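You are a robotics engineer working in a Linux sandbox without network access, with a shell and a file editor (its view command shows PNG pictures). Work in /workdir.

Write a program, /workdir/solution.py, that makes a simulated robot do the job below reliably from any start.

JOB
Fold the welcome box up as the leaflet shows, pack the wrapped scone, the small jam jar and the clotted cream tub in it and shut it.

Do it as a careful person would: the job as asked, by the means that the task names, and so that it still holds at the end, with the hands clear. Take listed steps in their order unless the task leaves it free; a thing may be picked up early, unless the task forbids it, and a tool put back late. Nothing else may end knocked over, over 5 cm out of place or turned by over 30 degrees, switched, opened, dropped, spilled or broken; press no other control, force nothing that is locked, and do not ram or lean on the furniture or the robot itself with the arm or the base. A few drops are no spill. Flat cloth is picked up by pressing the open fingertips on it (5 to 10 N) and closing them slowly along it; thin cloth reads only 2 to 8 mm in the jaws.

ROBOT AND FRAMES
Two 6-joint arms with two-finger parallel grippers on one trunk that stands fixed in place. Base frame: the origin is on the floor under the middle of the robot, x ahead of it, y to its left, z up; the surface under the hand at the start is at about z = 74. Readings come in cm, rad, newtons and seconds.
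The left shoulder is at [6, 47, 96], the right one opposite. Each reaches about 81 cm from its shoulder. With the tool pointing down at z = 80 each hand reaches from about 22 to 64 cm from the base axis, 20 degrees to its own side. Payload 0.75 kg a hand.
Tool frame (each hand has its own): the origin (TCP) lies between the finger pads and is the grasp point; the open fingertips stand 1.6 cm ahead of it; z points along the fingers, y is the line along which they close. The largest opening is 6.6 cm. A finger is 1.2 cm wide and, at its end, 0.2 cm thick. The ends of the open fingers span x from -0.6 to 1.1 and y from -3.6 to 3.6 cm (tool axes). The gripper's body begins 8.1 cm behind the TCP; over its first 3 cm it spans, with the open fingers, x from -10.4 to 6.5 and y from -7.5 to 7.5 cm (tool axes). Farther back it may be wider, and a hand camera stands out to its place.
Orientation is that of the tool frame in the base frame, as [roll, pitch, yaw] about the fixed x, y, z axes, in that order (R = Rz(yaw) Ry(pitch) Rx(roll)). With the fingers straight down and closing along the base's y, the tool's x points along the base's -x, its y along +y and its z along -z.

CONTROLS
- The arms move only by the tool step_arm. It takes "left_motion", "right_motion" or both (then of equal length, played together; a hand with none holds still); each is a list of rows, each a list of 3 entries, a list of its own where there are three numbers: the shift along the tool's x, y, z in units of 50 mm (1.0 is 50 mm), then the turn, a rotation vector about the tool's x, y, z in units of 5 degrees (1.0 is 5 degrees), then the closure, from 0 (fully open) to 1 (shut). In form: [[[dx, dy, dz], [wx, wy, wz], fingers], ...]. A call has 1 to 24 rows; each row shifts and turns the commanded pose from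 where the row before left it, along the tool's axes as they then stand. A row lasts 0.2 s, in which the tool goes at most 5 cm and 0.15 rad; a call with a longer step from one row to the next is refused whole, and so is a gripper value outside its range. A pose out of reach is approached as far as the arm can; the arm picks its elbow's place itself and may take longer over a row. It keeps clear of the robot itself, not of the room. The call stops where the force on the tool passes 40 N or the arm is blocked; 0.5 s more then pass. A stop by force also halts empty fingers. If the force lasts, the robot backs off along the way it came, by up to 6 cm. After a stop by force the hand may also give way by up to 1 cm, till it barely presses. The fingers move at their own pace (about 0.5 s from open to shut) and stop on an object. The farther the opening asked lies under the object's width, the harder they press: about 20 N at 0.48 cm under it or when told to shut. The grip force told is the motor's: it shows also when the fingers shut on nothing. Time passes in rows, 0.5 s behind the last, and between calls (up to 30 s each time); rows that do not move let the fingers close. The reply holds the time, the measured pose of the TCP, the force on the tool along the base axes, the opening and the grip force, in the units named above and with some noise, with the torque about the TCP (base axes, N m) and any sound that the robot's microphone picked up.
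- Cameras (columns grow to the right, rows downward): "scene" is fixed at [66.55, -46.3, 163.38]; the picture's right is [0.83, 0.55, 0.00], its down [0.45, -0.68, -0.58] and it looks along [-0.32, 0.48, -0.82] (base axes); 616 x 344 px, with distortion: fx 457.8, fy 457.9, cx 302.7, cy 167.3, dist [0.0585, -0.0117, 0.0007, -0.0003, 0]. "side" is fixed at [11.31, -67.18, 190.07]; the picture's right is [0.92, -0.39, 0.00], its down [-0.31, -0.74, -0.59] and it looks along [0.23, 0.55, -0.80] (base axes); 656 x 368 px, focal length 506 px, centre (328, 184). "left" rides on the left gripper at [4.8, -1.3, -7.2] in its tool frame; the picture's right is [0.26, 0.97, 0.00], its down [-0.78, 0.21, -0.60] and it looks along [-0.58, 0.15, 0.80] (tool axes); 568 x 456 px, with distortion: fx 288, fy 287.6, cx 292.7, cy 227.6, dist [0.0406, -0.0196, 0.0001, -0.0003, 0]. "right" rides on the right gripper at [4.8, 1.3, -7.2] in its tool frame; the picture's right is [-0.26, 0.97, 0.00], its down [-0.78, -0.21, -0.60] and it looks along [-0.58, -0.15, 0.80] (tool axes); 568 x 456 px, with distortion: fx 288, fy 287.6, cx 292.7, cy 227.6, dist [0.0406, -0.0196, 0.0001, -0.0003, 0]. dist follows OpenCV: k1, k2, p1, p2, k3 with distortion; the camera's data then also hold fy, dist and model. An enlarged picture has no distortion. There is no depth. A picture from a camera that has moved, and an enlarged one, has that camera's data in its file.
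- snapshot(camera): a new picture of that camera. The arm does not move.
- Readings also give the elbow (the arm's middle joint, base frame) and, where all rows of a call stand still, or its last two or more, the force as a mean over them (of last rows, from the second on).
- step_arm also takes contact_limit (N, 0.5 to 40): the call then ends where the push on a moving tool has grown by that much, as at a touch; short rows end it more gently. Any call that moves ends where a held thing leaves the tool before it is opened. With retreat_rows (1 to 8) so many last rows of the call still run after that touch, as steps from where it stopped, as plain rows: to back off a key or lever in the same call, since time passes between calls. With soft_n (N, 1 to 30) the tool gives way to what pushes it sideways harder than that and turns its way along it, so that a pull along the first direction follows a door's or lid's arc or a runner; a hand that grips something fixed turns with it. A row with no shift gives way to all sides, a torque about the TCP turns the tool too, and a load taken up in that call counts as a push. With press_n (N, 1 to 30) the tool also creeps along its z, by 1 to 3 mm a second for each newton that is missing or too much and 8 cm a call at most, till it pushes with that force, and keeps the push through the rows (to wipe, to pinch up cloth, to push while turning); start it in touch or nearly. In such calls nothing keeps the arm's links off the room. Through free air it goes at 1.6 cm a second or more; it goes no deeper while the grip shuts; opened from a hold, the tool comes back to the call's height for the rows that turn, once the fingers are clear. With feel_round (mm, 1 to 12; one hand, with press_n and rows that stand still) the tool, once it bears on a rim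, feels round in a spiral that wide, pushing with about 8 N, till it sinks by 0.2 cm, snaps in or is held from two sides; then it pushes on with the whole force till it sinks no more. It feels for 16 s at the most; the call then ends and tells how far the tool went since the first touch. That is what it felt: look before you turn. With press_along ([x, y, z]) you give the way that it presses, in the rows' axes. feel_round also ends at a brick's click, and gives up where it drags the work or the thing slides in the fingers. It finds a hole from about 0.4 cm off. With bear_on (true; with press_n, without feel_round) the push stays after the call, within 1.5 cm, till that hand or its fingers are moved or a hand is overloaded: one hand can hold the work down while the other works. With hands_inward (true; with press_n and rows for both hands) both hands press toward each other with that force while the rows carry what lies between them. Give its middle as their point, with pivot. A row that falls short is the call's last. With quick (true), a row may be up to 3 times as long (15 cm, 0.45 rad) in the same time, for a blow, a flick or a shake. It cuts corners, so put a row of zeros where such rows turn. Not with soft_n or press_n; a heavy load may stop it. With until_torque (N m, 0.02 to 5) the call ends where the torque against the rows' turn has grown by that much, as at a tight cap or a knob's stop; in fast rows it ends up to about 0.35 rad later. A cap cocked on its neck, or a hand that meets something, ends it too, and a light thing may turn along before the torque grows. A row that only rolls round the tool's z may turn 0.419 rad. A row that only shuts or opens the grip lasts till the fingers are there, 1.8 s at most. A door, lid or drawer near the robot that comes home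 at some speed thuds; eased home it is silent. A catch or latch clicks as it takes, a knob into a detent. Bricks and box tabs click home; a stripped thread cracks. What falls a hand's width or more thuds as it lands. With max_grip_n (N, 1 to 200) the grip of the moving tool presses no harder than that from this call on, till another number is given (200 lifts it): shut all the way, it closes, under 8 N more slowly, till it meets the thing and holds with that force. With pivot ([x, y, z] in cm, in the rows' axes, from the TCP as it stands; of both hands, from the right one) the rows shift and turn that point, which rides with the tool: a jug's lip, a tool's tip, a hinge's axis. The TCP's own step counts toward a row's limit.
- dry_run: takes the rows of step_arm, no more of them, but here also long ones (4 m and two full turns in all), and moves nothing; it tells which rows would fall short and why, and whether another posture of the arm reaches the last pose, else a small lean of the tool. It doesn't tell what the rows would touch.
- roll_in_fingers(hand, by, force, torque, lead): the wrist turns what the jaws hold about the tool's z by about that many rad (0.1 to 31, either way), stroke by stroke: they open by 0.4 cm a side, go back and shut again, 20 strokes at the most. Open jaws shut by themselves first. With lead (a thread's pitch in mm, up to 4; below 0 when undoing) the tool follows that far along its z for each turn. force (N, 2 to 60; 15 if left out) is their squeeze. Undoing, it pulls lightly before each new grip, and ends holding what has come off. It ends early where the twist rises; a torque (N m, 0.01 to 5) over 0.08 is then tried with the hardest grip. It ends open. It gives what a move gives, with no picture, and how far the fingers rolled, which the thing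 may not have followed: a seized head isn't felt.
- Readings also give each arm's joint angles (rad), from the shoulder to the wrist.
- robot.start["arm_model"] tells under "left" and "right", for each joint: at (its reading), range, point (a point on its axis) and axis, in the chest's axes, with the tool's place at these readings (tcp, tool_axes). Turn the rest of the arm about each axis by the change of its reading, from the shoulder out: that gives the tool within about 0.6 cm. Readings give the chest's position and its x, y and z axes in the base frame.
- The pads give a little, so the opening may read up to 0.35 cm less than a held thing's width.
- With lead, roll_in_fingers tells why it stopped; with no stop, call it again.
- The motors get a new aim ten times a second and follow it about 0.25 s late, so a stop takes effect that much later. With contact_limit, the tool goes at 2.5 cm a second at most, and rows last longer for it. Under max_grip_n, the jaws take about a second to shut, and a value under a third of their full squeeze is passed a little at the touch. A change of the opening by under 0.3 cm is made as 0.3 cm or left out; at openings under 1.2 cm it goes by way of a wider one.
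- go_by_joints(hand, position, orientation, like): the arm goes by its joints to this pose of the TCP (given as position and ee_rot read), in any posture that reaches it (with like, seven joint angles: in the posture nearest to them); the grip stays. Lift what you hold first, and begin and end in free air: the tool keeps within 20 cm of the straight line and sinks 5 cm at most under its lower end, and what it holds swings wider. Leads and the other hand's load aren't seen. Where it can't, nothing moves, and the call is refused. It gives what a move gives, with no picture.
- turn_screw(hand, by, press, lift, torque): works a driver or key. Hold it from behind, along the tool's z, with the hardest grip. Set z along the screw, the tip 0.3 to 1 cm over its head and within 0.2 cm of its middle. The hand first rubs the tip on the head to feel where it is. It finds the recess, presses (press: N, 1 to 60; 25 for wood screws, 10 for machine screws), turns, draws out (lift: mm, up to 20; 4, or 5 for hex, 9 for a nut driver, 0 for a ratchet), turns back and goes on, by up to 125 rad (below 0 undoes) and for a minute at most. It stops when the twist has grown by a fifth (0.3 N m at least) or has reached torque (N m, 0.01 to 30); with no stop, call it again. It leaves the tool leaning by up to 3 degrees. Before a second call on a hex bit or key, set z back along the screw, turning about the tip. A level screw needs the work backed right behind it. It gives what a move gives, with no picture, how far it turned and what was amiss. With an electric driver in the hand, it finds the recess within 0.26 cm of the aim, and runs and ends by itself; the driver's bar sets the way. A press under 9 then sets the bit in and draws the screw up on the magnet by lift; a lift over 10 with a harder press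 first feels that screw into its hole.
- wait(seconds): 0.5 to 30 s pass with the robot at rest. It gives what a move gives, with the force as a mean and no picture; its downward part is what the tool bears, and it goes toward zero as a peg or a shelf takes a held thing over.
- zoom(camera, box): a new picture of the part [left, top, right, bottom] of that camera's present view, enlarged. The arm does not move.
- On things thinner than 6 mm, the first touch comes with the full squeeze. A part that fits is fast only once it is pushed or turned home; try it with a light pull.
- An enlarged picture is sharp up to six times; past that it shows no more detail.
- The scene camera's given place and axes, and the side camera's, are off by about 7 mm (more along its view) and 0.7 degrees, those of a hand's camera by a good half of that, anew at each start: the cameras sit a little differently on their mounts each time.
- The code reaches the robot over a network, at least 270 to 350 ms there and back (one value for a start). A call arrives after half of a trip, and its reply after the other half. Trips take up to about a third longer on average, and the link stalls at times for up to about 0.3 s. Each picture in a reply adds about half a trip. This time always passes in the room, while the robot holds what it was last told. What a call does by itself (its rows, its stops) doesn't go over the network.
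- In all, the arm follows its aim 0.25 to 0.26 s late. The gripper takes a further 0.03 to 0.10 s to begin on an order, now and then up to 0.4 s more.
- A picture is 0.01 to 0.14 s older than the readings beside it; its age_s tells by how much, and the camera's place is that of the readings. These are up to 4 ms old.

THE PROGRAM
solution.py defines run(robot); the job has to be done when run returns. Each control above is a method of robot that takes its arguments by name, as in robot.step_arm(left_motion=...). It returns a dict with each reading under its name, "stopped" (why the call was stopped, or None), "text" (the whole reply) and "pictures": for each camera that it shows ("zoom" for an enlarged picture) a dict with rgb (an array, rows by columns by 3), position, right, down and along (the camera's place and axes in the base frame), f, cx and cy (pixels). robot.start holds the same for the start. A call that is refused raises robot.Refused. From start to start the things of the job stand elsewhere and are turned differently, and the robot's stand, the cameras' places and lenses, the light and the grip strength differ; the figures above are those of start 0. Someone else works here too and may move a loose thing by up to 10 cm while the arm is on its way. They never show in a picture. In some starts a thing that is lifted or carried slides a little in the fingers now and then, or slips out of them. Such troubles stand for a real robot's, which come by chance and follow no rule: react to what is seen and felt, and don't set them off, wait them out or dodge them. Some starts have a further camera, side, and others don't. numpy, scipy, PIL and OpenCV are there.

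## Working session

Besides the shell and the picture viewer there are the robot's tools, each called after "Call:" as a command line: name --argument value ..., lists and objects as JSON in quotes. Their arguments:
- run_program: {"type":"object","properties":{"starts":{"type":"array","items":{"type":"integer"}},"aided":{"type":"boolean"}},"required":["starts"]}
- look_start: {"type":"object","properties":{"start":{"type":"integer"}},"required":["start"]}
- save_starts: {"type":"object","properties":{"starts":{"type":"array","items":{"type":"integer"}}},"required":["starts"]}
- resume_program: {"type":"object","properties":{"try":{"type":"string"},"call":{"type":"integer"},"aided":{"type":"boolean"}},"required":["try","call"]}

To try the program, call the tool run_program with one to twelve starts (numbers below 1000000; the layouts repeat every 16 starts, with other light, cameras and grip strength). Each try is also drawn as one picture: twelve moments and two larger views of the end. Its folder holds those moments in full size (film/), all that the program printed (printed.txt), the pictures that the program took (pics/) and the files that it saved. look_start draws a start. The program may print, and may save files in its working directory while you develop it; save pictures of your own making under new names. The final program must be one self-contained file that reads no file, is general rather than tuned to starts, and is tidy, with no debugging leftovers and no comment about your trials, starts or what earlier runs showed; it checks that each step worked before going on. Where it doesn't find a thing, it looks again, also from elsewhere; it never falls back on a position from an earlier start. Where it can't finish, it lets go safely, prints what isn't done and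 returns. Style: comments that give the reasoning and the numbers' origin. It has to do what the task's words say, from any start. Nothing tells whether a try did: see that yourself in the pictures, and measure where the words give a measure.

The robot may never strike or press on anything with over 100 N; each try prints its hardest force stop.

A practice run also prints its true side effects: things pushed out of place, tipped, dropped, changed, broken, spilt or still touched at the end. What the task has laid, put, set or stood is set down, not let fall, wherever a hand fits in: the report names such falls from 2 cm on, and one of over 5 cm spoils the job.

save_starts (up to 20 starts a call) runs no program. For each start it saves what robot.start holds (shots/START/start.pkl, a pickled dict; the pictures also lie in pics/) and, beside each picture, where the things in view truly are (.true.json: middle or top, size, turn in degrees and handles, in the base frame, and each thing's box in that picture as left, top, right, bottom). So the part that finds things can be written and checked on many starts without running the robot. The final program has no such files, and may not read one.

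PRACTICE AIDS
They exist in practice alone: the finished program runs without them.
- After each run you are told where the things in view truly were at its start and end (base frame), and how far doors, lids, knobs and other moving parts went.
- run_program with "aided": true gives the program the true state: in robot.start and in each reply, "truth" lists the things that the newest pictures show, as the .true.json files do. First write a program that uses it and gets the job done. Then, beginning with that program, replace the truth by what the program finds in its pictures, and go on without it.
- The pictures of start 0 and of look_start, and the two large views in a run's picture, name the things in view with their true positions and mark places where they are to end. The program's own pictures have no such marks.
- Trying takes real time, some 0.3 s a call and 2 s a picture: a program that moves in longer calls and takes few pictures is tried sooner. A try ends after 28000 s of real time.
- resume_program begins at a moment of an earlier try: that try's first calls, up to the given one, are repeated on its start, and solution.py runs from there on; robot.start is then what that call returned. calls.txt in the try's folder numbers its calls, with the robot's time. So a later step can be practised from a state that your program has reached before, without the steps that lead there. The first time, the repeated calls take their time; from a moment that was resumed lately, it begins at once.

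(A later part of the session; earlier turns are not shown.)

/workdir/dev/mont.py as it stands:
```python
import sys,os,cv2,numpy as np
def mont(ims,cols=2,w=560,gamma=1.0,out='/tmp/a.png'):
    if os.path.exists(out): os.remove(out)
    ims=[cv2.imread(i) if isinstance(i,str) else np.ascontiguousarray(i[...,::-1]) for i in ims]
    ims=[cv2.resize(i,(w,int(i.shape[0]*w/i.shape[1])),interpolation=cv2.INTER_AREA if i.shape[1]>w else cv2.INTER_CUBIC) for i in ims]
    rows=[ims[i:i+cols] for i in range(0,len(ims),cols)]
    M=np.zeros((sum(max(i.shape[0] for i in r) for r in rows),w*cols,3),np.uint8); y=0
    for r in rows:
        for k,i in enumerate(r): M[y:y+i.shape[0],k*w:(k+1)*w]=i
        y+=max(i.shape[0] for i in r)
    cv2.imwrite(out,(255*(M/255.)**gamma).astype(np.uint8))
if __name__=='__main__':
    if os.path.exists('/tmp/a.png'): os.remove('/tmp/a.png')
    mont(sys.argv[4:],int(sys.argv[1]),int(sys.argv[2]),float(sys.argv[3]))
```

```bash
cd /workdir; cat src/p6_job.py
```

```text
# ---------------------------------------------------------------- the job

HOLD_N = 17.0
GRIP_Z = 1.1
FRONT, LID = ("front", "top", "inner"), ("back", "lid", "flap")
LOCKED = dict.fromkeys(FRONT, 90)
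# A crease's stiffness (N cm / rad for each cm of its length). Held at an angle, it comes to
# rest at KEEP times that angle less SLACK degrees, within some seconds.
CREASE, KEEP, SLACK = 0.95, 0.623, 4.3


def spring(angle, length):
    """The torque (N cm) that holds a crease at this angle a moment after it got there."""
    return CREASE * length * min(1, angle / 20)


def spatula(arm, heading, turn=0.0):
    """Open fingers, one over the other, leant as far as the lower one clears the table."""
    return about(UP, np.radians(turn)) @ tool_axes(heading, 0, 55 * arm.side)


def lower(axes):
    return -np.sign(axes[2, 1])


def through(*states, step=7.0):
    """Fold angles, in small steps through the given ones."""
    out = [np.array(states[0], float)]
    for a, b in zip(states, states[1:]):
        count = int(np.abs(np.subtract(b, a)).sum() / step) + 1
        out += list(np.linspace(a, b, count + 1)[1:])
    return out


def over(xy, heading, lean, height, width=OPEN, shut=False):
    """Fingertips level on both sides of a point, the hand leant back from its heading."""
    R = about(UP, np.radians(heading)) @ tool_axes(0, -lean)
    return Way(np.array([*xy, TABLE + height]) - R @ TIP, R, width, shut=shut)


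# Where the box stands while its lid is worked on and it is packed: both hands reach all of it.
LID_PLACE = Box(35.5, 3.5, 0)
FRONT_PLACE = Box(37.5, -6, 0)


def side_place(s):
    """Where the box stands while a side is folded: both hands stay clear of the platform and the leaflet."""
    return Box(37.25 - 1.75 * s, 5, 0)


def bearing(arm, xy):
    to = np.asarray(xy) - arm.chain.points[1][:2]
    return np.degrees(np.arctan2(to[1], to[0]))


class Job(Scout):
    def hold(self, arm, at, lean, width=OPEN):
        """Presses the box down on the table with both fingertips."""
        def tips(height, newtons=0.0):
            return self.box.touch(np.array([*at, BOARD + height]), UP, leaning(arm, lean), width, 0, newtons)
        self.bring({arm: tips(2)})
        self.rig.move(arm, tips(0), tips(0, HOLD_N), speed=0.8)

    def let_go(self, arm, wider, back):
        way = arm.way()
        wide = Way(way.p, way.R, way.width + wider)
        self.rig.move(arm, wide, wide, wide, wide.back(back))

    def pinch(self, arm, newtons):
        width = self.rig.squeeze(arm, newtons)
        if not 0.08 < width < 0.7:
            raise Trouble("the fingers missed the card")
        return width

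    # ------------------------------------------------------------ moving the box

    def carry(self, arm, goal, lift=0.4):
        """Slides the gripped box to the goal."""
        start, way = self.box, arm.way()
        at, axes = start.local(way.p), start.axes.T @ way.R

        def held(f, height):
            # It is drawn near and turned before it goes far sideways, lest it sweep things off the table's far side.
            early = min(1, 2 * f)
            box = Box(*(start.origin + (early, f, 0) * (goal.origin - start.origin))[:2], start.yaw + early * (goal.yaw - start.yaw))
            return Way(box.point(at) + UP * height, box.axes @ axes, way.width, shut=True)

        self.rig.move(arm, *[held(f, lift) for f in np.linspace(0, 1, 5)], held(1, 0), speed=1.2)
        self.box = Box(*goal.origin[:2], goal.yaw, start.folds)

    def grip_ear(self, s):
        """Pinches a flat back ear across its width, one fingertip in the slit beside the back wall.
        The slit is too narrow to aim at. So the fingers are set as a gauge, the outer one nudges
        the ear's edge, and the inner one, which is then over the slit, is let down."""
        arm = self.left
        self.put_aside(self.right)
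        for width in (4.83, 4.88, 4.78) * 2:
            def outer(x, z, tilt, newtons=0):
                return self.box.way((s * x, 9.6, z), tool_axes(-90 * s, s * tilt), width, 1, -UP * newtons)
            self.bring({arm: outer(14.3, 1, 5)})
            self.rig.move(arm, outer(14.3, 0, 5), outer(14.3, 0, 5, 4), speed=0.4)
            floor = self.tip_of(arm, 1)[2]
            self.rig.move(arm, outer(14.3, floor + 0.2, 5), outer(13.4, floor + 0.12, 5), speed=0.3)
            x = s * self.tip_of(arm, 1)[0] - 0.3
            self.rig.move(arm, outer(x, floor, 5), outer(x, floor, 5, 3), outer(x, floor, 0, 6), speed=0.2)
            if self.tip_of(arm, -1)[2] < floor + 0.22 and abs(self.rig.squeeze(arm, 12) - 4.67) < 0.15:
                self.box = Box(*self.box.point((self.tip_of(arm, 1)[0] - s * 13.59, 0, 0))[:2], self.box.yaw, self.box.folds)
                return
            say(self, 'missed', arm, 1)
            self.release(arm)
            self.look(arm, near=(6 * s, 6))
        raise Trouble("the flat box could not be gripped")

    def on_side(self, arm, s, along, lean, angle, width, shut=False):
        name = NEAR_FAR[s] + " side"
        return self.box.way(self.box.but(**{name: angle}).on(name, (s * 11.5, along, BOARD / 2)),
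                            leaning(arm, lean, s * (90 - angle)), width, shut=shut)

    def grip_side(self, arm, s, along, lean):
        """Pinches a standing side by its faces and holds it upright: a crease that is pulled open,
        if only by the box's weight, stays open."""
        name = NEAR_FAR[s] + " side"
        way = self.on_side(arm, s, along, lean, self.box.folds[name], 3.0)
        self.put_aside(self.other(arm))
        self.bring({arm: way.back(4.0)})
        self.rig.move(arm, way, speed=1.5)
        self.rig.move(arm, self.on_side(arm, s, along, lean, 90, self.pinch(arm, 12), True), speed=1.0)
        self.box = self.box.but(**{name: min(90.5, self.box.folds[name] + 1)})

    def grip_box(self):
        """Grips the box by a standing side or else by a flat ear. Gives the arm, or None if neither is within reach."""
        for lean, s, arm in product((15, 30), (-1, 1), self.rig.arms):
            grip = (arm, s, 2 * arm.side, lean)
            if (self.box.folds[NEAR_FAR[s] + " side"] > 75 and self.box.point((s * SIDE_X, 0, 0))[0] > NEAR_X + 5
                    and all(arm.reaches(self.on_side(*grip, 90, 3.0).back(by)) for by in (0, 7))):
                self.grip_side(*grip)
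                return arm
        for s in (-1, 1):
            if self.box.folds[NEAR_FAR[s] + " side"] < 12 and NEAR_X + 5.5 < self.box.point((14.3 * s, 9.6, 0))[0] < FAR_X + 3:
                self.grip_ear(s)
                return self.left
        return None

    def drag(self, goal):
        """Presses on the base and slides the box, which shifts it but does not turn it."""
        arm = self.left if self.box.origin[1] > 0 else self.right
        self.put_aside(self.other(arm))
        self.hold(arm, (0, 0), 15)
        way = arm.way()
        self.rig.move(arm, Way(way.p + goal.origin - self.box.origin, way.R, way.width, way.push), speed=1.0)
        self.release(arm)
        self.box = Box(*goal.origin[:2], self.box.yaw, self.box.folds)
        self.look(arm)

    def place_box(self, goal, slack, turn=7):
        """Takes the box to where both hands can work on it, unless it is within so many cm and degrees of there."""
        if np.linalg.norm(goal.origin - self.box.origin) < slack and abs(self.box.yaw) < turn:
            return
        arm = self.grip_box()
        if arm is None:
            self.drag(goal)
            arm = self.grip_box()
        if arm is not None:
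            self.carry(arm, goal)
            self.let_go(arm, 2.5 if arm.width < 1 else 0.6, 4)
            self.look(arm)

    def sides(self):
        """Both sides, the near one first unless the hand would meet the robot's platform there."""
        return (-1, 1) if self.box.point((-14.3, 9.6, 0))[0] > NEAR_X + 5.5 else (1, -1)

    # ------------------------------------------------------------ folding

    def tilt_side(self, s):
        """Turns the gripped ear, and the side with it, about the side's crease; the table holds the base level."""
        goal = side_place(s)
        if max(self.box.folds[name + " side"] for name in NEAR_FAR.values()) > 75:
            self.place_box(goal, 1.5, 4.5)
        self.grip_ear(s)
        if np.linalg.norm(goal.origin - self.box.origin) > 1.5 or abs(self.box.yaw) > 4:
            self.carry(self.left, goal)
        way, name = self.left.way(), f"{NEAR_FAR[s]} back ear"

        def turned(side, ear):
            R, t = self.box.but(**{NEAR_FAR[s] + " side": side, name: ear}).placing(name)
            return Way(self.box.point(R @ self.box.local(way.p) + t), self.box.axes @ R @ self.box.axes.T @ way.R, way.width, shut=True)

        # The ear is bent up first, or else the slit would close on the fingertip and squeeze it out.
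        self.rig.move(self.left, *[turned(*state) for state in through((0, 0), (2, 17), (52, 17))], speed=0.8, loose=True)
        say(self, 'tilted', self.left, -1)
        self.rig.rest(3.5)
        self.rig.move(self.left, *[turned(*state) for state in through((52, 17), (29, 4))], speed=1.5, loose=True)
        say(self, 'back', self.left, -1)
        # The fingertip may be stuck in the slit by now, and would take the box along.
        self.hold(self.right, (-2.5 * s, -3), 35, 4.0)
        say(self, 'held', self.left, -1)
        self.let_go(self.left, 0.5, 3.0)
        say(self, 'free', self.left, -1)
        self.release(self.right)

    def sweep_ways(self, panel, edge, axes, start, end, length):
        """Waypoints that fold a raised panel with the inner face of an open finger, 1 cm beyond its edge."""
        _, _, crease, out = PANELS[panel]
        out = np.array([*out, 0.0])
        finger, radius = np.sign(axes[:, 1] @ out), (np.array(edge) - crease) @ out[:2]
        slope = np.degrees(np.arctan2(-axes[:, 2] @ out, -axes[2, 2])) + 4
        flat, ways = np.array([*edge, 0.0]), []
        for a in np.linspace(start, end, int((end - start) / 7) + 2):
            along, across = cosd(a) * out + sind(a) * UP, cosd(a) * UP - sind(a) * out
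            b = max(a, 90 - slope)
            at = self.box.but(**{panel: a}).on(panel, flat) - 1.0 * (cosd(b) * out + sind(b) * UP)
            at[2] = max(at[2], 0.4 + corner(axes)[2])
            torque = spring(a, length) * min(1, (a - start) / 25)
            ways.append(self.box.way(at, axes, OPEN, finger, across * torque / (radius - 0.6) - 2 * along * (a < 70)))
        return [ways[0].moved(self.box.axes @ out * 1.5)] + ways

    def push_through(self, arm, ways, speed=0.5, waits=0, **options):
        """Pushes through the waypoints while the other hand holds the box down. Both arms yield
        by about 0.3 cm a newton: the holding one leans against the push, and what both still
        give is measured and made up for."""
        holder, lag = self.other(arm), np.zeros(3)
        start, hold = holder.tip(), holder.push
        for part in [ways[k:k + 6] for k in range(0, len(ways), 6)] + [ways[-1:]] * waits:
            moved = (holder.tip() - start) * (1, 1, 0)
            if np.linalg.norm(moved) > 1.5:
                raise Trouble("the box slid away")
            shift = moved + lag
            steps = arm.line([Way(way.p + shift, way.R, way.width, way.push) for way in part], speed)
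            self.rig.play({arm: steps, holder: [(holder.q, holder.closure, hold - push * (1, 1, 0))
                                                for _, _, push in steps]}, **options)
            if len(part) == 1:
                self.rig.rest(1.5)
            lag += 0.6 * (part[-1].p + (holder.tip() - start) * (1, 1, 0) - arm.pose()[0])
            lag /= max(1, np.linalg.norm(lag) / 0.7)
        return hold

    def sweep(self, arm, ways, waits=3, back=10):
        self.retreat(arm, ways, self.push_through(arm, ways, waits=waits), back)

    def retreat(self, arm, ways, hold, back=10):
        holder, away = self.other(arm), [way.moved(0) for way in ways[:-back:-2]]
        steps = arm.line(away + [away[-1].moved(UP * 3)], 2.0)
        self.rig.play({arm: steps, holder: [(holder.q, holder.closure, hold)]})

    def fold_side(self, s):
        """From 140 degrees on, the ears' lower corners meet the base. It takes some 80 N cm to get past that."""
        arm, name, axes = self.left, NEAR_FAR[s] + " side", leaning(self.left, 22)
        self.place_box(side_place(s), 3)
        self.put_aside(arm)
        self.hold(self.right, (-2 * s, -2), 33)
        self.look(arm)
        ways = self.sweep_ways(name, (13.78 * s, 2.5), axes, self.box.folds[name] - 2, 138, 15.6)
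        self.bring({arm: ways[0]})
        start, finger = self.right.tip(), np.sign(s * axes[0, 1])
        hold = self.push_through(arm, ways)
        for newtons in np.arange(13, 31, 2.5):
            tip = self.tip_of(arm, finger) - (self.right.tip() - start) @ self.box.axes * (1, 1, 0) - corner(axes)
            inward, up = SIDE_X - s * tip[0], tip[2] - AXIS_Z
            angle = 180 - np.degrees(np.arctan2(up, inward) - AXIS_Z / np.hypot(up, inward))
            if angle > 152.5:
                break
            last, down = arm.way(), self.box.axes @ (-s * 0.25 * X - UP)
            self.rig.play({arm: arm.line([Way(last.p + 0.12 * (down - s * 0.3 * self.box.axes @ X), last.R, OPEN, down * newtons)]),
                           self.right: [(self.right.q, self.right.closure, hold - down * (1, 1, 0) * newtons * 0.5)]})
        self.rig.rest(6)
        say(self, 'held', arm, finger)
        self.retreat(arm, ways, hold)
        self.release(self.right)

    def ear_ways(self, arm, s, e, end=150):
        """The ear is pushed by the outer finger, which goes round it: first its face, then its edge, then its back."""
        name, ways = f"{NEAR_FAR[s]} {FRONT_BACK[e]} ear", []
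        start = self.box.folds[name]
        for a, in through((start - 25,), (end,), step=10):
            at, normal = self.box.but(**{name: a, NEAR_FAR[s] + " side": 90}).outside(name, (s * 10.9, e * (EAR_Y + 4.4)))
            axes = leaning(arm, np.interp(a, (0, 60), (0, 33)), -s * 26 * max(0, -cosd(a)))
            ways.append(self.box.touch(at, normal, axes, np.interp(a, (0, 70), (OPEN, 1.5)), np.sign(s * axes[0, 1]), 0.7 * (a > start)))
        return ways

    def fold_ear(self, s, e):
        """The other hand holds the side upright, for the ear's push would lean it in at first and out later."""
        arm, holder = (self.left, self.right) if e > 0 else (self.right, self.left)
        goal = Box(37.7 - 1.8 * s, 3, 0)
        self.place_box(goal, 6)
        self.grip_side(holder, s, -3.0 * e, 22)
        if np.linalg.norm(goal.origin - self.box.origin) > 1.2 or abs(self.box.yaw) > 3:
            self.carry(holder, goal)
        self.bear_down(holder)
        self.look(arm)
        ways = self.ear_ways(arm, s, e)
        self.bring({arm: ways[0]})
        self.sweep(arm, ways, 2, 8)
        self.let_go(holder, 2.5, 4)

    def bear_down(self, arm, newtons=10):
< truncated lines 298-355 >
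...           self.rig.move(arm, pinch(now, OPEN, lower(axes)), pinch(now, 1.3, lower(axes)), speed=0.8)
        else:
            self.steady(arm, goal)
            now = [self.box.folds[name] for name in names]
            self.bring({arm: pinch(now, 3.0).back(4.5)})
            self.rig.move(arm, pinch(now, 3.0), speed=1.0)
        width = self.pinch(arm, 20)
        say(self, 'pinched', arm)
        for states, pull, speed, seconds in (((now, hook), 3, 0.5, 5), ((hook, *raised), 0, 0.6, 4), ((raised[-1], rest), 0, 1.2, 0.5)):
            self.rig.move(arm, *[pinch(state, width, 0, pull, True) for state in through(*states)], speed=speed)
            self.rig.rest(seconds)
            say(self, 'curl', arm)
        self.let_go(arm, 2.5, 4)
        self.release(self.other(arm))

    def raise_front(self):
        self.curl(self.right, FRONT, (2.8, -(INNER_Y + 2.8)), FRONT_PLACE, (19, 6, 10), (8, 6, 98), [(52, 6, 57)], (36, 6, 57))

    def roll_front(self):
        """The open jaws take in the hook, and the lower finger raises the wall. Then the upper one
        rolls the inner wall over the ears, and the fingers shut on both walls."""
        self.steady(self.right, FRONT_PLACE)
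        arm, now = self.right, self.box.folds["front"]

        def behind(front, newtons=0.0):
            at, normal = self.box.but(front=front).outside("front", (2.4, -(WALL_Y + 4.9)))
            return self.box.way(at, tool_axes(0, 0, -np.interp(front, (30, 88), (55, 64))), OPEN, -1, -normal * newtons)

        def astride(front, top, inner, height):
            box = self.box.but(front=front, top=top, inner=inner)
            at, normal = box.outside("inner", (2.4, -(INNER_Y + 3.6)))
            return self.box.astride(box.outside("front", (2.4, -(WALL_Y + height)))[0], at, -normal * 3)

        first = behind(max(now - 15, 9))
        self.bring({arm: first.back(6)})
        self.rig.move(arm, first, speed=1.5)
        ways = [behind(front, 3) for front, in through((now,), (88,), step=6)]
        ways += [astride(*state) for state in through((88, 0, 40, 4.9), (88, 4, 70, 4.0), (88, 10, 90, 2.6),
                                                      (89, 15, 115, 2.2), (90, 35, 122, 2.2), (90, 50, 122, 2.2))]
        self.rig.heard = ""
        self.push_through(arm, ways, max_grip_n=20, loose=True)
        width = self.rig.squeeze(arm, 20)
        say(self, 'squeezed', arm, 1)
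        if not 0.4 < width < 2:
            raise Trouble("the inner wall did not come over")
        self.box = self.box.but(**LOCKED)
        self.seat_front()

    def seat_front(self):
        """The pinch leaves the wall's top slanting, with the tabs over their slots. It is eased and drawn
        down, so that the inner wall can slide, while the other hand presses the tabs into the slots.
        They take up to 25 N, and the top crease some more, so in the end both hands press."""
        left, right = self.left, self.right

        def ridge(arm, z, newtons=0):
            return self.box.way((-6.9 * arm.side, -7.6, z), leaning(arm, 20, -17 * arm.side), 0.0, 0, -UP * newtons)

        def press(newtons, *arms):
            self.rig.play({arm: arm.line([ridge(arm, 5.7, newtons)], 0.4) for arm in arms}, loose=True)
            self.rig.rest(2.5)
            say(self, 'N%d L%.0f' % (newtons, self.rig.force(left)[2]), right, 1)

        self.release(left, 6)
        self.rig.move(left, ridge(left, 8.5))
        self.rig.settle(left)
        self.rig.move(left, ridge(left, 5.9), ridge(left, 5.8, 8), speed=0.6, loose=True)
        self.rig.squeeze(right, 6)
        self.bear_down(right)
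        for newtons in (14, 20, 22):
            if "click" not in self.rig.heard:
                press(newtons, left)
        self.bear_down(right, 0)
        self.let_go(right, 2.0, 5.5)
        self.rig.move(right, right.way().moved(self.box.axes @ (3, -1, 2)))
        self.bring({right: ridge(right, 8)})
        self.rig.settle(right)
        self.rig.move(right, ridge(right, 5.8), speed=0.6)
        for newtons in (20, 23, 26):
            press(newtons, left, right)
            if self.rig.heard.count("click") > 1:
                break
        self.release(right, 3)
        self.release(left, 3)

    def fold_wing(self, s):
        arm, name = self.left, NEAR_FAR[s] + " wing"
        axes, flat = spatula(arm, 90 + 90 * s, -10 * s), (s * (WING_X + 3.2), 24.6)
        self.slip_under(arm, flat, axes, Box(36.5 - 2 * s, -12.5, 0))
        self.hold(self.right, (-1.5 * s, 20), 30)
        self.sweep(arm, self.lever(arm, name, flat, axes, (name,), through((10,), (168,)), lambda a: spring(a, 14) / 3.2 + 5 * max(0, (a - 120) / 50)))
        self.release(self.right)

    def raise_lid(self):
        self.curl(self.left, LID, (0, FLAP_Y + 2.6), LID_PLACE, (12, 6, 17), (3, 1, 108), [(20, 6, 75), (66, 6, 62)], (30, 3, 62))

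    # ------------------------------------------------------------ the food

    def food_but(self, name):
        return [place for other, place in self.food.items() if other != name]

    def walls(self):
        points = outline_points(self.box)
        return points[points[:, 2] > TABLE + 1]

    def grasp(self, arm, name, at, lean):
        """The heading at which the hand reaches a thing standing there, with its fingers clear of the others; or None."""
        for heading in bearing(arm, at) + np.array([0, 20, -20, 40, -40, 60, -60, 80, -80]):
            way = over(at, heading, lean, GRIP_Z)
            fingers = [way.p + way.R @ (TIP + (0, s * 3.9, 0)) for s in (-1, 1)]
            if (distances(fingers, self.food_but(name)).min() > 3.8 and distances(fingers, self.walls()).min() > 1.2
                    and arm.reaches(way)):
                return heading
        return None

    def pick(self, arm, name, lean):
        """Looks again from right above the thing, for it may have been moved, and takes it gently."""
        self.put_aside(self.other(arm))
        for attempt in range(4):
            heading = self.grasp(arm, name, self.food[name], lean)
            if heading is None:
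                raise Trouble(f"the {name} is out of reach")
            self.bring({arm: over(self.food[name], heading, lean, 7.0)})
            score, at = spot(self.scan(arm), name, self.food[name], 12)
            say(self, '%s %.2f off %s' % (name, score, np.round(at - self.food[name], 1)))
            if score < 0.6:
                raise Trouble(f"the {name} is not where it was")
            moved, self.food[name] = np.linalg.norm(at - self.food[name]), at
            if moved < 1.5:
                break
        self.rig.move(arm, over(at, heading, lean, 4.3), speed=1.5)
        self.rig.settle(arm)
        self.rig.move(arm, over(at, heading, lean, GRIP_Z), speed=1.0)
        # Soft food keeps a dent from 7 N on.
        if abs(self.rig.squeeze(arm, 4) - FOOD[name][2]) > 0.6:
            raise Trouble(f"the fingers missed the {name}")
        return heading

    def transfer(self, arm, name, lean, goal, heading, floor):
        """Carries a thing as low as what lies between allows, in case it slips, and sets it down."""
        first = self.pick(arm, name, lean)
        count = int(np.linalg.norm(goal - self.food[name]) / 2) + 2
        path = np.linspace(self.food[name], goal, count)
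        lifts = np.select([distances(path, self.walls()) < 7, distances(path, self.food_but(name)) < 7], [6.5, 4.0], 1.3)
        lifts[-1] = max(lifts[-1], 6.5 * (floor > 0))
        ways = [over(xy, turn, lean, GRIP_Z + lift, arm.width, True)
                for xy, turn, lift in zip(path, np.linspace(first, heading, count), ndimage.maximum_filter1d(lifts, 3))]

        def down(height, width):
            return over(goal, heading, lean, floor + GRIP_Z + height, width, width == arm.width)

        self.carried = arm
        self.rig.move(arm, *ways, speed=2.2)
        self.rig.move(arm, down(1.3, arm.width), speed=1.5)
        self.rig.settle(arm)
        self.rig.move(arm, down(0.15, arm.width), speed=0.6)
        self.carried = None
        if abs(self.rig.opening(arm) - FOOD[name][2]) > 0.6:
            raise Trouble(f"the {name} slipped from the fingers")
        wide = down(0.15, min(OPEN, arm.width + 1.0))
        self.rig.move(arm, wide, wide, wide, wide.moved(UP * 6.5), speed=1.5)
        self.food[name] = goal

    def park(self, name):
        """Sets a thing down on bare table beyond the box's room or, from where only the left
        hand reaches it, at a place that both hands reach."""
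        others = self.food_but(name) + list(outline_points(self.box))
        # The places nearest to the box's room and well inside the table come first.
        spots = sorted(np.mgrid[54:67:1.5, -34:-13:1.5].reshape(2, -1).T, key=lambda at: at[0] + abs(at[1] + 25) + 9 * (at[1] < -26))
        spots += list(np.mgrid[52:47:-2, -2:-9:-2].reshape(2, -1).T)
        spots = [at for at, gap in zip(spots, distances(spots, others))
                 if gap > 7 and self.bare[np.linalg.norm(MAP[..., :2] - at, axis=2) < 3.5].mean() > 0.9]
        for arm, lean in [(self.right, lean) for lean in (10, 20, 27, 34, 42)] + [(self.left, lean) for lean in (27, 34, 42)]:
            for at in spots if self.grasp(arm, name, self.food[name], lean) is not None else []:
                heading = self.grasp(arm, name, at, lean)
                if heading is not None:
                    return self.transfer(arm, name, lean, at, heading, 0.0)
        raise Trouble(f"there is no place to move the {name} to")

    def pack(self, name):
        """The things stand clear of the wings, which come down along the sides, and of each other's fingers."""
        u, v, turn = {"scone": (-3.5, 2.2, 0), "jar": (3.6, 2.5, 38), "tub": (0, -3.1, 90)}[name]
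        self.place_box(LID_PLACE, 2.5)
        goal = self.box.point((u, v, 0))[:2]
        if np.linalg.norm(self.food[name] - goal) > 1.2:
            if self.grasp(self.right, name, self.food[name], 20) is None:
                self.park(name)
            self.transfer(self.right, name, 20, goal, self.box.yaw + turn, BOARD)
            score, at = spot(self.rig.picture(self.right), name, goal, 2.5, BOARD)
            say(self, '%s in the box %.2f off %s' % (name, score, np.round(at - goal, 1)))
            if score < 0.5 or np.linalg.norm(at - goal) > 1.2:
                raise Trouble(f"the {name} is not in its place")
        self.packed.add(name)

    # ------------------------------------------------------------ shutting

    def on_lid(self, arm, back, lid, newtons, short=4.5):
        at, normal = self.box.but(back=back, lid=lid).outside("lid", (0, FLAP_Y - short))
        lean = np.interp(back + lid, (15, 24, 100, 150), (52, 60, 60, 42))
        return self.box.touch(at, normal, leaning(arm, lean), 0.0, 0, newtons)

    def lower_lid(self):
        """The right hand holds the front down while the left one pushes the lid up and over."""
        left, right = self.left, self.right

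        def ridge(z, newtons=0):
            return self.box.way((0, -7.85, z), leaning(right, 45), 0.0, 0, -UP * newtons)

        self.place_box(LID_PLACE, 2.5)
        self.put_aside(left)
        self.bring({right: ridge(7.5)})
        self.rig.settle(right)
        self.rig.move(right, ridge(5.9), ridge(5.9, 12), speed=0.8)
        self.look(left)
        # Pictures tell the lid's slope better than either crease; a free back wall stands at 52 degrees at most.
        back = min(52, self.box.folds["back"])
        lid, start = self.box.folds["back"] + self.box.folds["lid"] - back, right.tip()
        ways = [self.on_lid(left, *state, 1.5) for state in through((back - 3, lid), (88, max(8, lid)), (90, max(52, lid)), step=4)]
        self.bring({left: ways[0].moved(8 * self.box.axes @ Y)})
        say(self, 'ready', left)
        self.rig.move(left, ways[0], speed=1.0)
        say(self, 'at', left)
        self.push_through(left, ways, speed=0.8)
        self.box = Box(*(self.box.origin + right.tip() - start)[:2], self.box.yaw, self.box.folds)
        say(self, 'over %s' % self.box.origin[:2].round(1), left)
        self.rig.move(right, ridge(5.9), ridge(7), ridge(9).moved(-5 * self.box.axes @ Y), speed=1.5)
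        self.rig.move(left, self.on_lid(left, 90, 58, 1.5), self.on_lid(left, 90, 64, 1.5), speed=0.8)
        say(self, 'lower', left)
        self.box = self.box.but(back=89.5, lid=64, flap=60)
        self.tuck()

    def tuck(self):
        """The right hand takes the lid's edge between its fingers, bends the flap in and dips it behind
        the front, while the left one backs the box. The flap then springs against the front and holds the lid."""
        left, right = self.left, self.right

        def top(lid):
            return self.box.but(back=89, lid=lid).outside("lid", (3, FLAP_Y - 3.0))[0]

        def astride(lid, flap, newtons=0.0):
            at, _ = self.box.but(back=89, lid=lid, flap=flap).outside("flap", (3, FLAP_Y + 2.4))
            return self.box.astride(at, top(lid), Y * newtons - UP * (1 + newtons / 2))

        def on_top(lid, lean=10, width=OPEN, newtons=3.0):
            return self.box.way(top(lid), tool_axes(0, 0, -lean), width, 1, -UP * newtons)

        def behind(gap, newtons=0.0):
            at, normal = self.box.but(back=89).outside("back", (1, WALL_Y + 4.0))
            return self.box.touch(at + gap * normal, normal, leaning(left, 40), 5.0, 0, newtons)

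        self.bring({right: on_top(54, newtons=0)})
        self.rig.settle(right)
        self.rig.move(right, on_top(68, newtons=1), speed=0.6, max_grip_n=20)
        say(self, 'took', right, 1)
        self.rig.move(left, left.way().back(3), behind(3.5).moved(UP * 4), behind(1.5), speed=2.0)
        self.rig.settle(left)
        self.rig.move(left, behind(0, 1), speed=0.5)
        say(self, 'behind', left)
        ways = [astride(68, flap, 3 * (flap - 52) / 56) for flap, in through((52,), (108,))]
        self.rig.play({left: left.line([behind(0, 3)]), right: right.line(ways, 0.6)}, loose=True)
        say(self, 'bent', right, -1)
        # From 79 degrees on, the flap's end is well below the front's top.
        for lid in (80, 83, 86):
            self.rig.move(right, astride(lid, 104, 3), speed=0.6, loose=True)
            say(self, 'dip', right, -1)
            if self.tip_of(right, 1)[2] < top(79)[2]:
                break
        # The lower finger has to come out over the front.
        self.rig.play({left: left.line([behind(0, 1)]),
                       right: right.line([on_top(80, 20, 3.6), on_top(80, 10, 4.5), on_top(80)], 0.6)}, loose=True)
        say(self, 'in', right, 1)
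        for lid in (85, 89, 92):
            self.rig.move(right, on_top(lid), speed=0.4)
            say(self, 'l%.0f' % lid, right, 1)
            if self.tip_of(right, 1)[2] > top(lid)[2] + 0.6:
                raise Trouble("the flap did not go in")
        self.rig.rest(4)
        self.release(right, 5)
        say(self, 'free')
        self.rig.move(left, behind(3), behind(3).moved(UP * 6))
```

```bash
cd /workdir; cat src/p7_plan.py; cat dev/body.py dev/build.py dev/real.py dev/l.sh; ls runs/089_start12 runs/089_start12/pics | head -80
```

```text
    # ------------------------------------------------------------ the plan

    carried = None
    prepared = False

    def prepare(self):
        """The right camera sees a blank that lies far to the left too poorly for a good calibration."""
        self.look(self.left)
        self.feel_fingers(self.left)
        if self.box.origin[1] > 13:
            self.place_box(side_place(-1), 0)
            self.survey()
            self.feel_fingers(self.left)
        self.feel_fingers(self.right)
        self.prepared = True

    def steps(self):
        """What is left to do, in the leaflet's order: a name, the action, and the folds that it may leave."""
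        folds = self.box.folds
        lid_is_up = folds["back"] + folds["lid"] > 18
        if not lid_is_up:
            for name, (x, y) in sorted(self.food.items(), key=lambda item: -item[1][0]):
                # The box and the hands need the table up to here.
                if x < (53 if y < -12 else 56):
                    yield f"move the {name} out of the way", partial(self.park, name), None
        if not self.prepared:
            yield "calibrate the arms", self.prepare, [{}]
        if folds["front"] != 90:
            for s in sorted(self.sides(), key=lambda s: folds[NEAR_FAR[s] + " side"] < 14):
                side, ears = NEAR_FAR[s] + " side", [f"{NEAR_FAR[s]} {end} ear" for end in FRONT_BACK.values()]
                if folds[side] < 14:
                    yield "lift the " + side, partial(self.tilt_side, s), [{side: 23}]
                if folds[side] < 83:
                    yield "fold the " + side, partial(self.fold_side, s), [{side: 93} | dict.fromkeys(ears, -42),
                                                                           {side: 70} | dict.fromkeys(ears, 0.1)]
            for s, e in ((1, -1), (1, 1), (-1, 1), (-1, -1)):
                side, ear = NEAR_FAR[s] + " side", f"{NEAR_FAR[s]} {FRONT_BACK[e]} ear"
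                if folds[ear] < 78:
                    yield "fold the " + ear, partial(self.fold_ear, s, e), [{ear: 90.1}, {ear: 30}]
            if folds["front"] < 17 or folds["top"] + folds["inner"] < 44:
                yield "raise the front", self.raise_front, [dict(zip(FRONT, state)) for state in ((25, 2, 54), (10, 2, 10))]
            yield "lock the front", self.roll_front, [LOCKED, dict(zip(FRONT, (52, 35, 79)))]
        if not lid_is_up:
            for s in (-1, 1):
                wing = NEAR_FAR[s] + " wing"
                if folds[wing] < 80:
                    yield "fold the " + wing, partial(self.fold_wing, s), [{wing: 102}, {wing: 50}]
            yield "fold the flap and raise the lid", self.raise_lid, [dict(zip(LID, state)) for state in ((25, 2, 59), (3, 1, 30))]
        for name in FOOD:
            if name not in self.packed:
                yield "pack the " + name, partial(self.pack, name), None
        if folds["back"] + folds["lid"] < 170:
            yield "shut the box", self.lower_lid, [dict(zip(LID, state)) for state in ((88, 93, 87), (50, 47, 64), (48, 20, 59))]

    def withdraw(self):
        """Lets go of whatever the hands hold or touch, and draws them back the way that they point."""
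        for arm in self.rig.arms:
            with suppress(Stopped, Trouble):
                way, arm.width = arm.way(), self.rig.opening(arm)
                if arm is self.carried and arm.width > 3:
                    self.rig.move(arm, way.moved(UP * (TABLE + GRIP_Z + BOARD - arm.tip()[2])), speed=0.8, contact_limit=8)
            with suppress(Stopped, Trouble):
                self.let_go(arm, min(1.5, OPEN - arm.width), 3)
        self.carried = None

    def persist(self, action, *args, **options):
        """Does something that does no harm when it is repeated, such as looking, until it goes through."""
        for _ in range(2):
            with suppress(Stopped, Trouble):
                return action(*args, **options)
            say(self, '! again')
            self.withdraw()
        return action(*args, **options)

    def attempt(self, name, action, outcomes):
        """Does a step and looks what came of it."""
        try:
            action()
        except (Stopped, Trouble) as trouble:
            say(self, '! %s' % trouble)
            self.withdraw()
            if outcomes is None:
                self.persist(self.find_food)
            outcomes = [{}] + (outcomes or [])
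        if outcomes is not None:
            self.persist(self.look, self.left, self.right, outcomes=outcomes, near=(0, 8 * (self.box.folds["front"] == 90)))
        # A front that is not locked springs back by some 40 degrees.
        if self.box.folds["front"] > 78:
            self.box = self.box.but(**LOCKED)

    def work(self):
        self.persist(self.survey)
        self.persist(self.find_food)
        tries = Counter()
        while step := next(self.steps(), None):
            tries[step[0]] += 1
            if tries[step[0]] > 7:
                raise Trouble("could not " + step[0])
            self.attempt(*step)
def run(robot):
    import traceback
    j = begin(robot)
    if STATE:
        for n in ('survey', 'find_food'):
            setattr(Job, n, lambda job, first=[1], f=getattr(Job, n): first.pop() if first else f(job))
    try: j.work(); print('DONE', end=' ')
    except SystemExit: print('stop', end=' ')
    except Exception as e:
        print('FAILED', repr(e), traceback.format_exc().split('\n')[-4][-70:]); log(traceback.format_exc())
    mark(j, 'end')
    print('#%d t=%.0f' % (j.rig.robot.n, j.rig.reply['time_s']))
"""usage: [STOP=step] build.py body.py [try call]  -> solution.py (dev)"""
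import sys,glob,base64,pickle,os
os.chdir('/workdir')
def source(body,state=''):
    s=''.join(open(f).read() for f in sorted(glob.glob('src/p[1-8]*.py')))
    return s+open('dev/real.py').read()+'\nSTATE = %r\nSTOP = %r\n'%(state,os.environ.get('STOP'))+open(body).read()
if __name__=='__main__':
    state=''
    if len(sys.argv)>2:
        d=glob.glob('runs/'+sys.argv[2]+'*')[0]; blob=open(f'{d}/state_{sys.argv[3]}.pkl','rb').read(); state=base64.b64encode(blob).decode()
        print('resume',os.path.basename(d),'call',pickle.loads(blob)[0])
    s=source(sys.argv[1],state); compile(s,'solution.py','exec'); open('solution.py','w').write(s)


# ---------------------------------------------------------------- dev only
import pickle, base64
OFFSETS = {5: ([.58, .55, -.01, -1.97, -.62, -.9], [-1.13, .52, -.6, 1.6, 1.73, -4.96]),
           13: ([.47, .49, -.48, -1.7, .25, -1.92], [.14, -.42, .34, -.07, -.44, 1.75])}
NAMES = {'left side': 'near side', 'right side': 'far side', 'front wall': 'front', 'wall top': 'top', 'inner wall': 'inner',
         'back wall': 'back', 'lid': 'lid', 'lid flap': 'flap', 'left lid wing': 'near wing', 'right lid wing': 'far wing',
         'left front ear': 'near front ear', 'left back ear': 'near back ear', 'right front ear': 'far front ear', 'right back ear': 'far back ear'}
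SHORT = {v: ''.join(w[0] for w in v.split()) if ' ' in v else v for v in NAMES.values()}


LOG = []
def log(*a):
    with open('log.txt', 'a') as f: print(*a, file=f)


class Counted:
    def __init__(self, robot, n=0):
        self._r, self.n, self.start, self.Refused, self.truth, self.fresh = robot, n, robot.start, robot.Refused, {}, set()
        self.note(robot.start)

    def note(self, r):
        if 'truth' in r:
            self.fresh = set()
            for t in r['truth']:
                k = t['name'].replace('welcome box ', ''); k = NAMES.get(k, k)
                self.truth[k] = t; self.fresh.add(k)
        for line in r.get('text', '').split('\n'):
            if any(w in line.lower() for w in ('sound', 'click', 'thud', 'heard')): log('   SOUND', line[:150])
        if r.get('stopped'): log('   STOP', r['stopped'])

    def __getattr__(self, name):
        f = getattr(self._r, name)
        def call(**kw):
            self.n += 1
            r = f(**kw); self.note(r); return r
        return call


def true_box(robot):
    if type(robot._r).__name__ == 'Sim': return robot._r.box()
    T = robot.truth; b = T['welcome box']; a = np.radians(b['yaw']); s = 0; w = 0
    for k, loc in (('near side', -8.65), ('far side', 8.65), ('front', -8.17j), ('back', 8.17j)):
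        if k in robot.fresh: s += (complex(*T[k]['pivot'][:2]) - complex(*b['centre'][:2])) * np.conj(loc)
    if abs(s) > 200: a = (a + np.angle(s)) / 2
    f = getattr(robot, '__dict__', {}).get('frame') or Box(0, 0, 0)
    return Box(*f.point((*b['centre'][:2], 0))[:2], np.degrees(a) + f.yaw, {k: T[k]['now'] for k in SHORT if k in T})


def state_text(b, robot=None):
    return 'box(%.1f %.1f %.1f) ' % (*b.origin[:2], b.yaw) + ' '.join('%s%s%.0f' % (SHORT[k], '=' if robot is None or k in robot.fresh else '~', v) for k, v in b.folds.items() if abs(v) > 1.6)


def say(job, tag, arm=None, finger=0):
    robot = job.rig.robot; aided = 'welcome box' in robot.truth; b = true_box(robot) if aided else job.box; t = ''
    if arm is not None:
        p, R = arm.pose(); F = job.rig.reply.get(arm.name + '_wrist_force', [0, 0, 0])
        t = 'tip%s F%s w%.2f ' % (np.round(b.local(p + R @ (TIP + [0, finger * job.rig.opening(arm) / 2, 0])), 2).tolist(), np.round(F @ b.axes).astype(int).tolist(), job.rig.opening(arm))
        if aided: t += state_text(b, robot) + ' t%s' % robot.truth['welcome box']['tilt']
    log('  #%d' % robot.n, tag, t)
    if tag[0] == '!': print('  #%d' % robot.n, getattr(job, 'at', ''), tag[:90])


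def note(job, pics, box, share, worked):
    robot = job.rig.robot
    if 'welcome box' not in robot.truth: return log('  #%d look %.2f' % (robot.n, share), state_text(box))
    t = true_box(robot); keep(job, ','.join(worked), pics, found=(*box.origin[:2], box.yaw, box.folds))
    log('  #%d look %.2f err(%.2f %.2f %.1f)' % (robot.n, share, *(box.origin - t.origin)[:2], box.yaw - t.yaw),
        ' '.join('%s%+.0f' % (SHORT[k], box.folds[k] - v) for k, v in t.folds.items() if abs(box.folds[k] - v) > 3))


def mark(job, tag):
    robot = job.rig.robot
    if type(robot._r).__name__ == 'Sim':
        robot._r.label = tag; return
    job.rig.robot = None
    blob = pickle.dumps((robot.n, robot.truth, to_plain(job)))
    job.rig.robot = robot
    open('state_%d.pkl' % robot.n, 'wb').write(blob)


def to_plain(x, memo=None):
    memo = {} if memo is None else memo
    if type(x).__name__ in globals() and isinstance(globals()[type(x).__name__], type) and hasattr(x, '__dict__') and not isinstance(x, Rotation):
        if id(x) in memo: return ('@ref', id(x))
        memo[id(x)] = 1
        return ('@obj', id(x), type(x).__name__, to_plain(x.__dict__, memo))
    if isinstance(x, dict): return {k: to_plain(v, memo) for k, v in x.items() if k not in ('pictures', 'rgb', 'truth')}
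    if isinstance(x, (list, tuple)): return type(x)(to_plain(v, memo) for v in x)
    return x


def from_plain(x, memo=None):
    memo = {} if memo is None else memo
    if isinstance(x, tuple) and x and isinstance(x[0], str) and x[0] == '@ref': return memo[x[1]]
    if isinstance(x, tuple) and x and isinstance(x[0], str) and x[0] == '@obj':
        o = memo[x[1]] = object.__new__(globals()[x[2]]); o.__dict__.update(from_plain(x[3], memo)); return o
    if isinstance(x, dict): return {k: from_plain(v, memo) for k, v in x.items()}
    if isinstance(x, (list, tuple)): return type(x)(from_plain(v, memo) for v in x)
    return x


def begin(robot, start=5):
    if STATE:
        n, truth, plain = pickle.loads(base64.b64decode(STATE)); job = from_plain(plain)
        job.__dict__.setdefault('packed', set()); job.rig.robot = Counted(robot, n); job.rig.robot.truth = truth | job.rig.robot.truth; job.rig.robot.frame = getattr(job, 'frame', None)
        return job
    job = Job(Counted(robot))
    return job


def true_look(job, *a, **k):
    job.box = true_box(job.rig.robot)
    T = job.rig.robot.truth
    f = getattr(job, 'frame', Box(0, 0, 0))
    job.items = {k: f.point((*T[n]['centre'][:2], 0))[:2] for k, n in (('scone', 'wrapped scone'), ('jar', 'small jam jar'), ('tub', 'clotted cream tub')) if n in T}
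    return job.box


def probe(job, arm, ways):
    p0, R0 = arm.aim; rows = []
    for w in ways:
        q, _ = arm.solve(w, arm.posture(w) if arm.posture(w) is not None else arm.q); p, R = arm.chain.pose(q)
        rows.append([(R0.T @ (p - p0) / 5).tolist(), np.degrees(to_vector(R0.T @ R) / 5).tolist(), 1 - w.width / OPEN]); p0, R0 = p, R
    return job.rig.robot.dry_run(**{arm.name + '_motion': rows})


def set_frame(job):
    job.rig.robot.frame = None
    t = true_box(job.rig.robot); yaw = job.box.yaw - t.yaw
    job.frame = job.rig.robot.frame = Box(*(job.box.origin - about(UP, np.radians(yaw)) @ t.origin)[:2], yaw)


def keep(job, tag, pics, **more):
    t = true_box(job.rig.robot); b = job.box; f = getattr(job, 'frame', Box(0, 0, 0)); T = job.rig.robot.truth
    items = {k: f.point((*T[n]['centre'][:2], T[n]['centre'][2] - TABLE)) for k, n in (('scone', 'wrapped scone'), ('jar', 'small jam jar'), ('tub', 'clotted cream tub')) if n in T}
    pickle.dump(dict(tag=tag, at=getattr(job, 'at', ''), true=(*t.origin[:2], t.yaw, t.folds), fresh=job.rig.robot.fresh, tilt=T['welcome box']['tilt'], guess=(*b.origin[:2], b.yaw, b.folds), items=items,
                     pics=[dict(p=p.p, R=p.R, f=p.focal[0], fy=p.focal[1], cx=p.centre[0], cy=p.centre[1], dist=p.dist, rgb=p.raw) for p in pics], **more),
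                open('look_%04d.pkl' % job.rig.robot.n, 'wb'))


_init = Picture.__init__
def _keep_raw(self, data, pose=None):
    _init(self, data, pose); self.raw = np.asarray(data['rgb'], np.uint8)
Picture.__init__ = _keep_raw




_survey, _attempt = Job.survey, Job.attempt
def dev_survey(job):
    _survey(job)
    if 'welcome box' in job.rig.robot.truth: set_frame(job)
def dev_attempt(job, name, action, outcomes):
    robot = job.rig.robot; job.at = name; mark(job, name)
    log('[%d t=%.0f] %s' % (robot.n, job.rig.reply['time_s'], name))
    if STOP and name.startswith(STOP) or not STATE and job.rig.reply['time_s'] > 2000: raise SystemExit
    _attempt(job, name, action, outcomes)
    if 'welcome box' in robot.truth: log('  =>', state_text(true_box(robot), robot))
Job.survey, Job.attempt = dev_survey, dev_attempt
#!/bin/bash
# last run's log, short
d=$(ls -d /workdir/runs/${1:-*} | tail -1); sed -E 's/ (ns|nfe|nbe|fs|ffe|fbe)[=~](8[6-9]|9[0-4])//g; s/ t0$//; s/\(the readings are.*//; s/; the commanded pose.*//' $d/log.txt | grep -v '^   STOP' | cut -c1-${2:-190}
runs/089_start12:
calls.txt
film
film.png
log.txt
look_0098.pkl
look_0124.pkl
look_0150.pkl
look_0176.pkl
look_0202.pkl
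look_0228.pkl
look_0254.pkl
pics
printed.txt
solution.py
state_124.pkl
state_150.pkl
state_176.pkl
state_202.pkl
state_228.pkl
state_254.pkl
state_61.pkl
state_71.pkl
state_98.pkl

runs/089_start12/pics:
000_left.json
000_left.png
000_right.json
000_right.png
000_scene.json
000_scene.png
000_side.json
000_side.png
001_scene.json
001_scene.png
005_left.json
005_left.png
007_left.json
007_left.png
010_left.json
010_left.png
012_left.json
012_left.png
014_left.json
014_left.png
017_left.json
017_left.png
019_left.json
019_left.png
022_left.json
022_left.png
024_left.json
024_left.png
027_left.json
027_left.png
029_left.json
029_left.png
035_right.json
035_right.png
037_right.json
037_right.png
040_right.json
040_right.png
042_right.json
042_right.png
044_right.json
044_right.png
047_right.json
047_right.png
049_right.json
049_right.png
052_right.json
052_right.png
054_right.json
054_right.png
058_right.json
058_right.png
061_right.json
061_right.png
```

```bash
cd /workdir; head -30 runs/089_start12/log.txt | cut -c1-200; ls runs/089_start12/pics/*.png | tail -48 | head -12; python3 dev/mont.py 3 500 1.0 runs/089_start12/pics/0{6[4-9],7[0-9]}_*.png runs/089_start12/pics/000_scene.png
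```

```text
  #47 views [11, 9] 
  #47 misfits [1.6 1.1 0.8 1.6 0.9 2.3 1.8 0.5 1.6 0.8 0.7 1.9 1.7 1.  1.3 1.5 0.7 1.1
 1.4 2.1] 
  #49 food {'scone': (0.77, [41.0, -10.1]), 'jar': (0.59, [53.4, -17.6]), 'tub': (0.17, [53.1, -17.8])} 
  #51 food {'scone': (0.77, [41.0, -10.1]), 'jar': (0.93, [53.5, -17.5]), 'tub': (0.22, [53.4, -17.5])} 
  #53 food {'scone': (0.94, [41.0, -9.9]), 'jar': (0.94, [53.5, -17.4]), 'tub': (0.22, [53.4, -17.5])} 
  #56 food {'scone': (0.94, [41.0, -9.9]), 'jar': (0.95, [53.3, -16.9]), 'tub': (0.22, [53.4, -17.5])} 
  #58 food {'scone': (0.94, [41.0, -9.9]), 'jar': (0.95, [53.3, -16.9]), 'tub': (0.75, [28.0, -16.9])} 
  #61 food {'scone': (0.94, [41.0, -9.9]), 'jar': (0.95, [53.3, -16.9]), 'tub': (0.75, [28.0, -16.9])} 
[61 t=113] move the scone out of the way
  #64 scone 0.99 off [-0.1  0.1] 
  => box(38.6 21.1 2.9) 
[71 t=132] move the tub out of the way
  #75 tub 0.10 off [-0.9 -0.6] 
  #75 ! the tub is not where it was 
  #80 food {'scone': (0.87, [53.9, -25.3]), 'jar': (0.65, [53.5, -17.6]), 'tub': (0.16, [53.3, -17.5])} 
  #82 food {'scone': (0.87, [53.9, -25.3]), 'jar': (0.94, [53.5, -17.5]), 'tub': (0.22, [53.4, -17.5])} 
  #84 food {'scone': (0.87, [53.9, -25.3]), 'jar': (0.96, [53.5, -17.4]), 'tub': (0.22, [53.4, -17.5])} 
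  #87 food {'scone': (0.87, [53.9, -25.3]), 'jar': (0.96, [53.5, -17.4]), 'tub': (0.22, [53.4, -17.5])} 
  #89 food {'scone': (0.87, [53.9, -25.3]), 'jar': (0.96, [53.5, -17.4]), 'tub': (0.75, [28.1, -16.9])} 
  #92 food {'scone': (0.87, [53.9, -25.3]), 'jar': (0.96, [53.5, -17.4]), 'tub': (0.75, [28.1, -16.9])} 
  #98 look 0.95 err(-0.14 0.03 0.3) 
  => box(38.6 21.1 2.8) 
[98 t=187] move the tub out of the way
  #101 tub 0.08 off [-0.9 -0.8] 
  #101 ! the tub is not where it was 
  #106 food {'scone': (0.85, [53.9, -25.4]), 'jar': (0.61, [53.4, -17.6]), 'tub': (0.16, [53.4, -17.6])} 
  #108 food {'scone': (0.85, [53.9, -25.4]), 'jar': (0.92, [53.5, -17.5]), 'tub': (0.21, [53.4, -17.4])} 
  #110 food {'scone': (0.85, [53.9, -25.4]), 'jar': (0.96, [53.5, -17.4]), 'tub': (0.21, [53.4, -17.5])} 
  #113 food {'scone': (0.85, [53.9, -25.4]), 'jar': (0.96, [53.5, -17.4]), 'tub': (0.21, [53.4, -17.5])} 
runs/089_start12/pics/144_right.png
runs/089_start12/pics/148_left.png
runs/089_start12/pics/152_right.png
runs/089_start12/pics/155_right.png
runs/089_start12/pics/161_right.png
runs/089_start12/pics/163_right.png
runs/089_start12/pics/165_right.png
runs/089_start12/pics/169_left.png
runs/089_start12/pics/171_left.png
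runs/089_start12/pics/174_right.png
runs/089_start12/pics/178_left.png
runs/089_start12/pics/181_right.png
```

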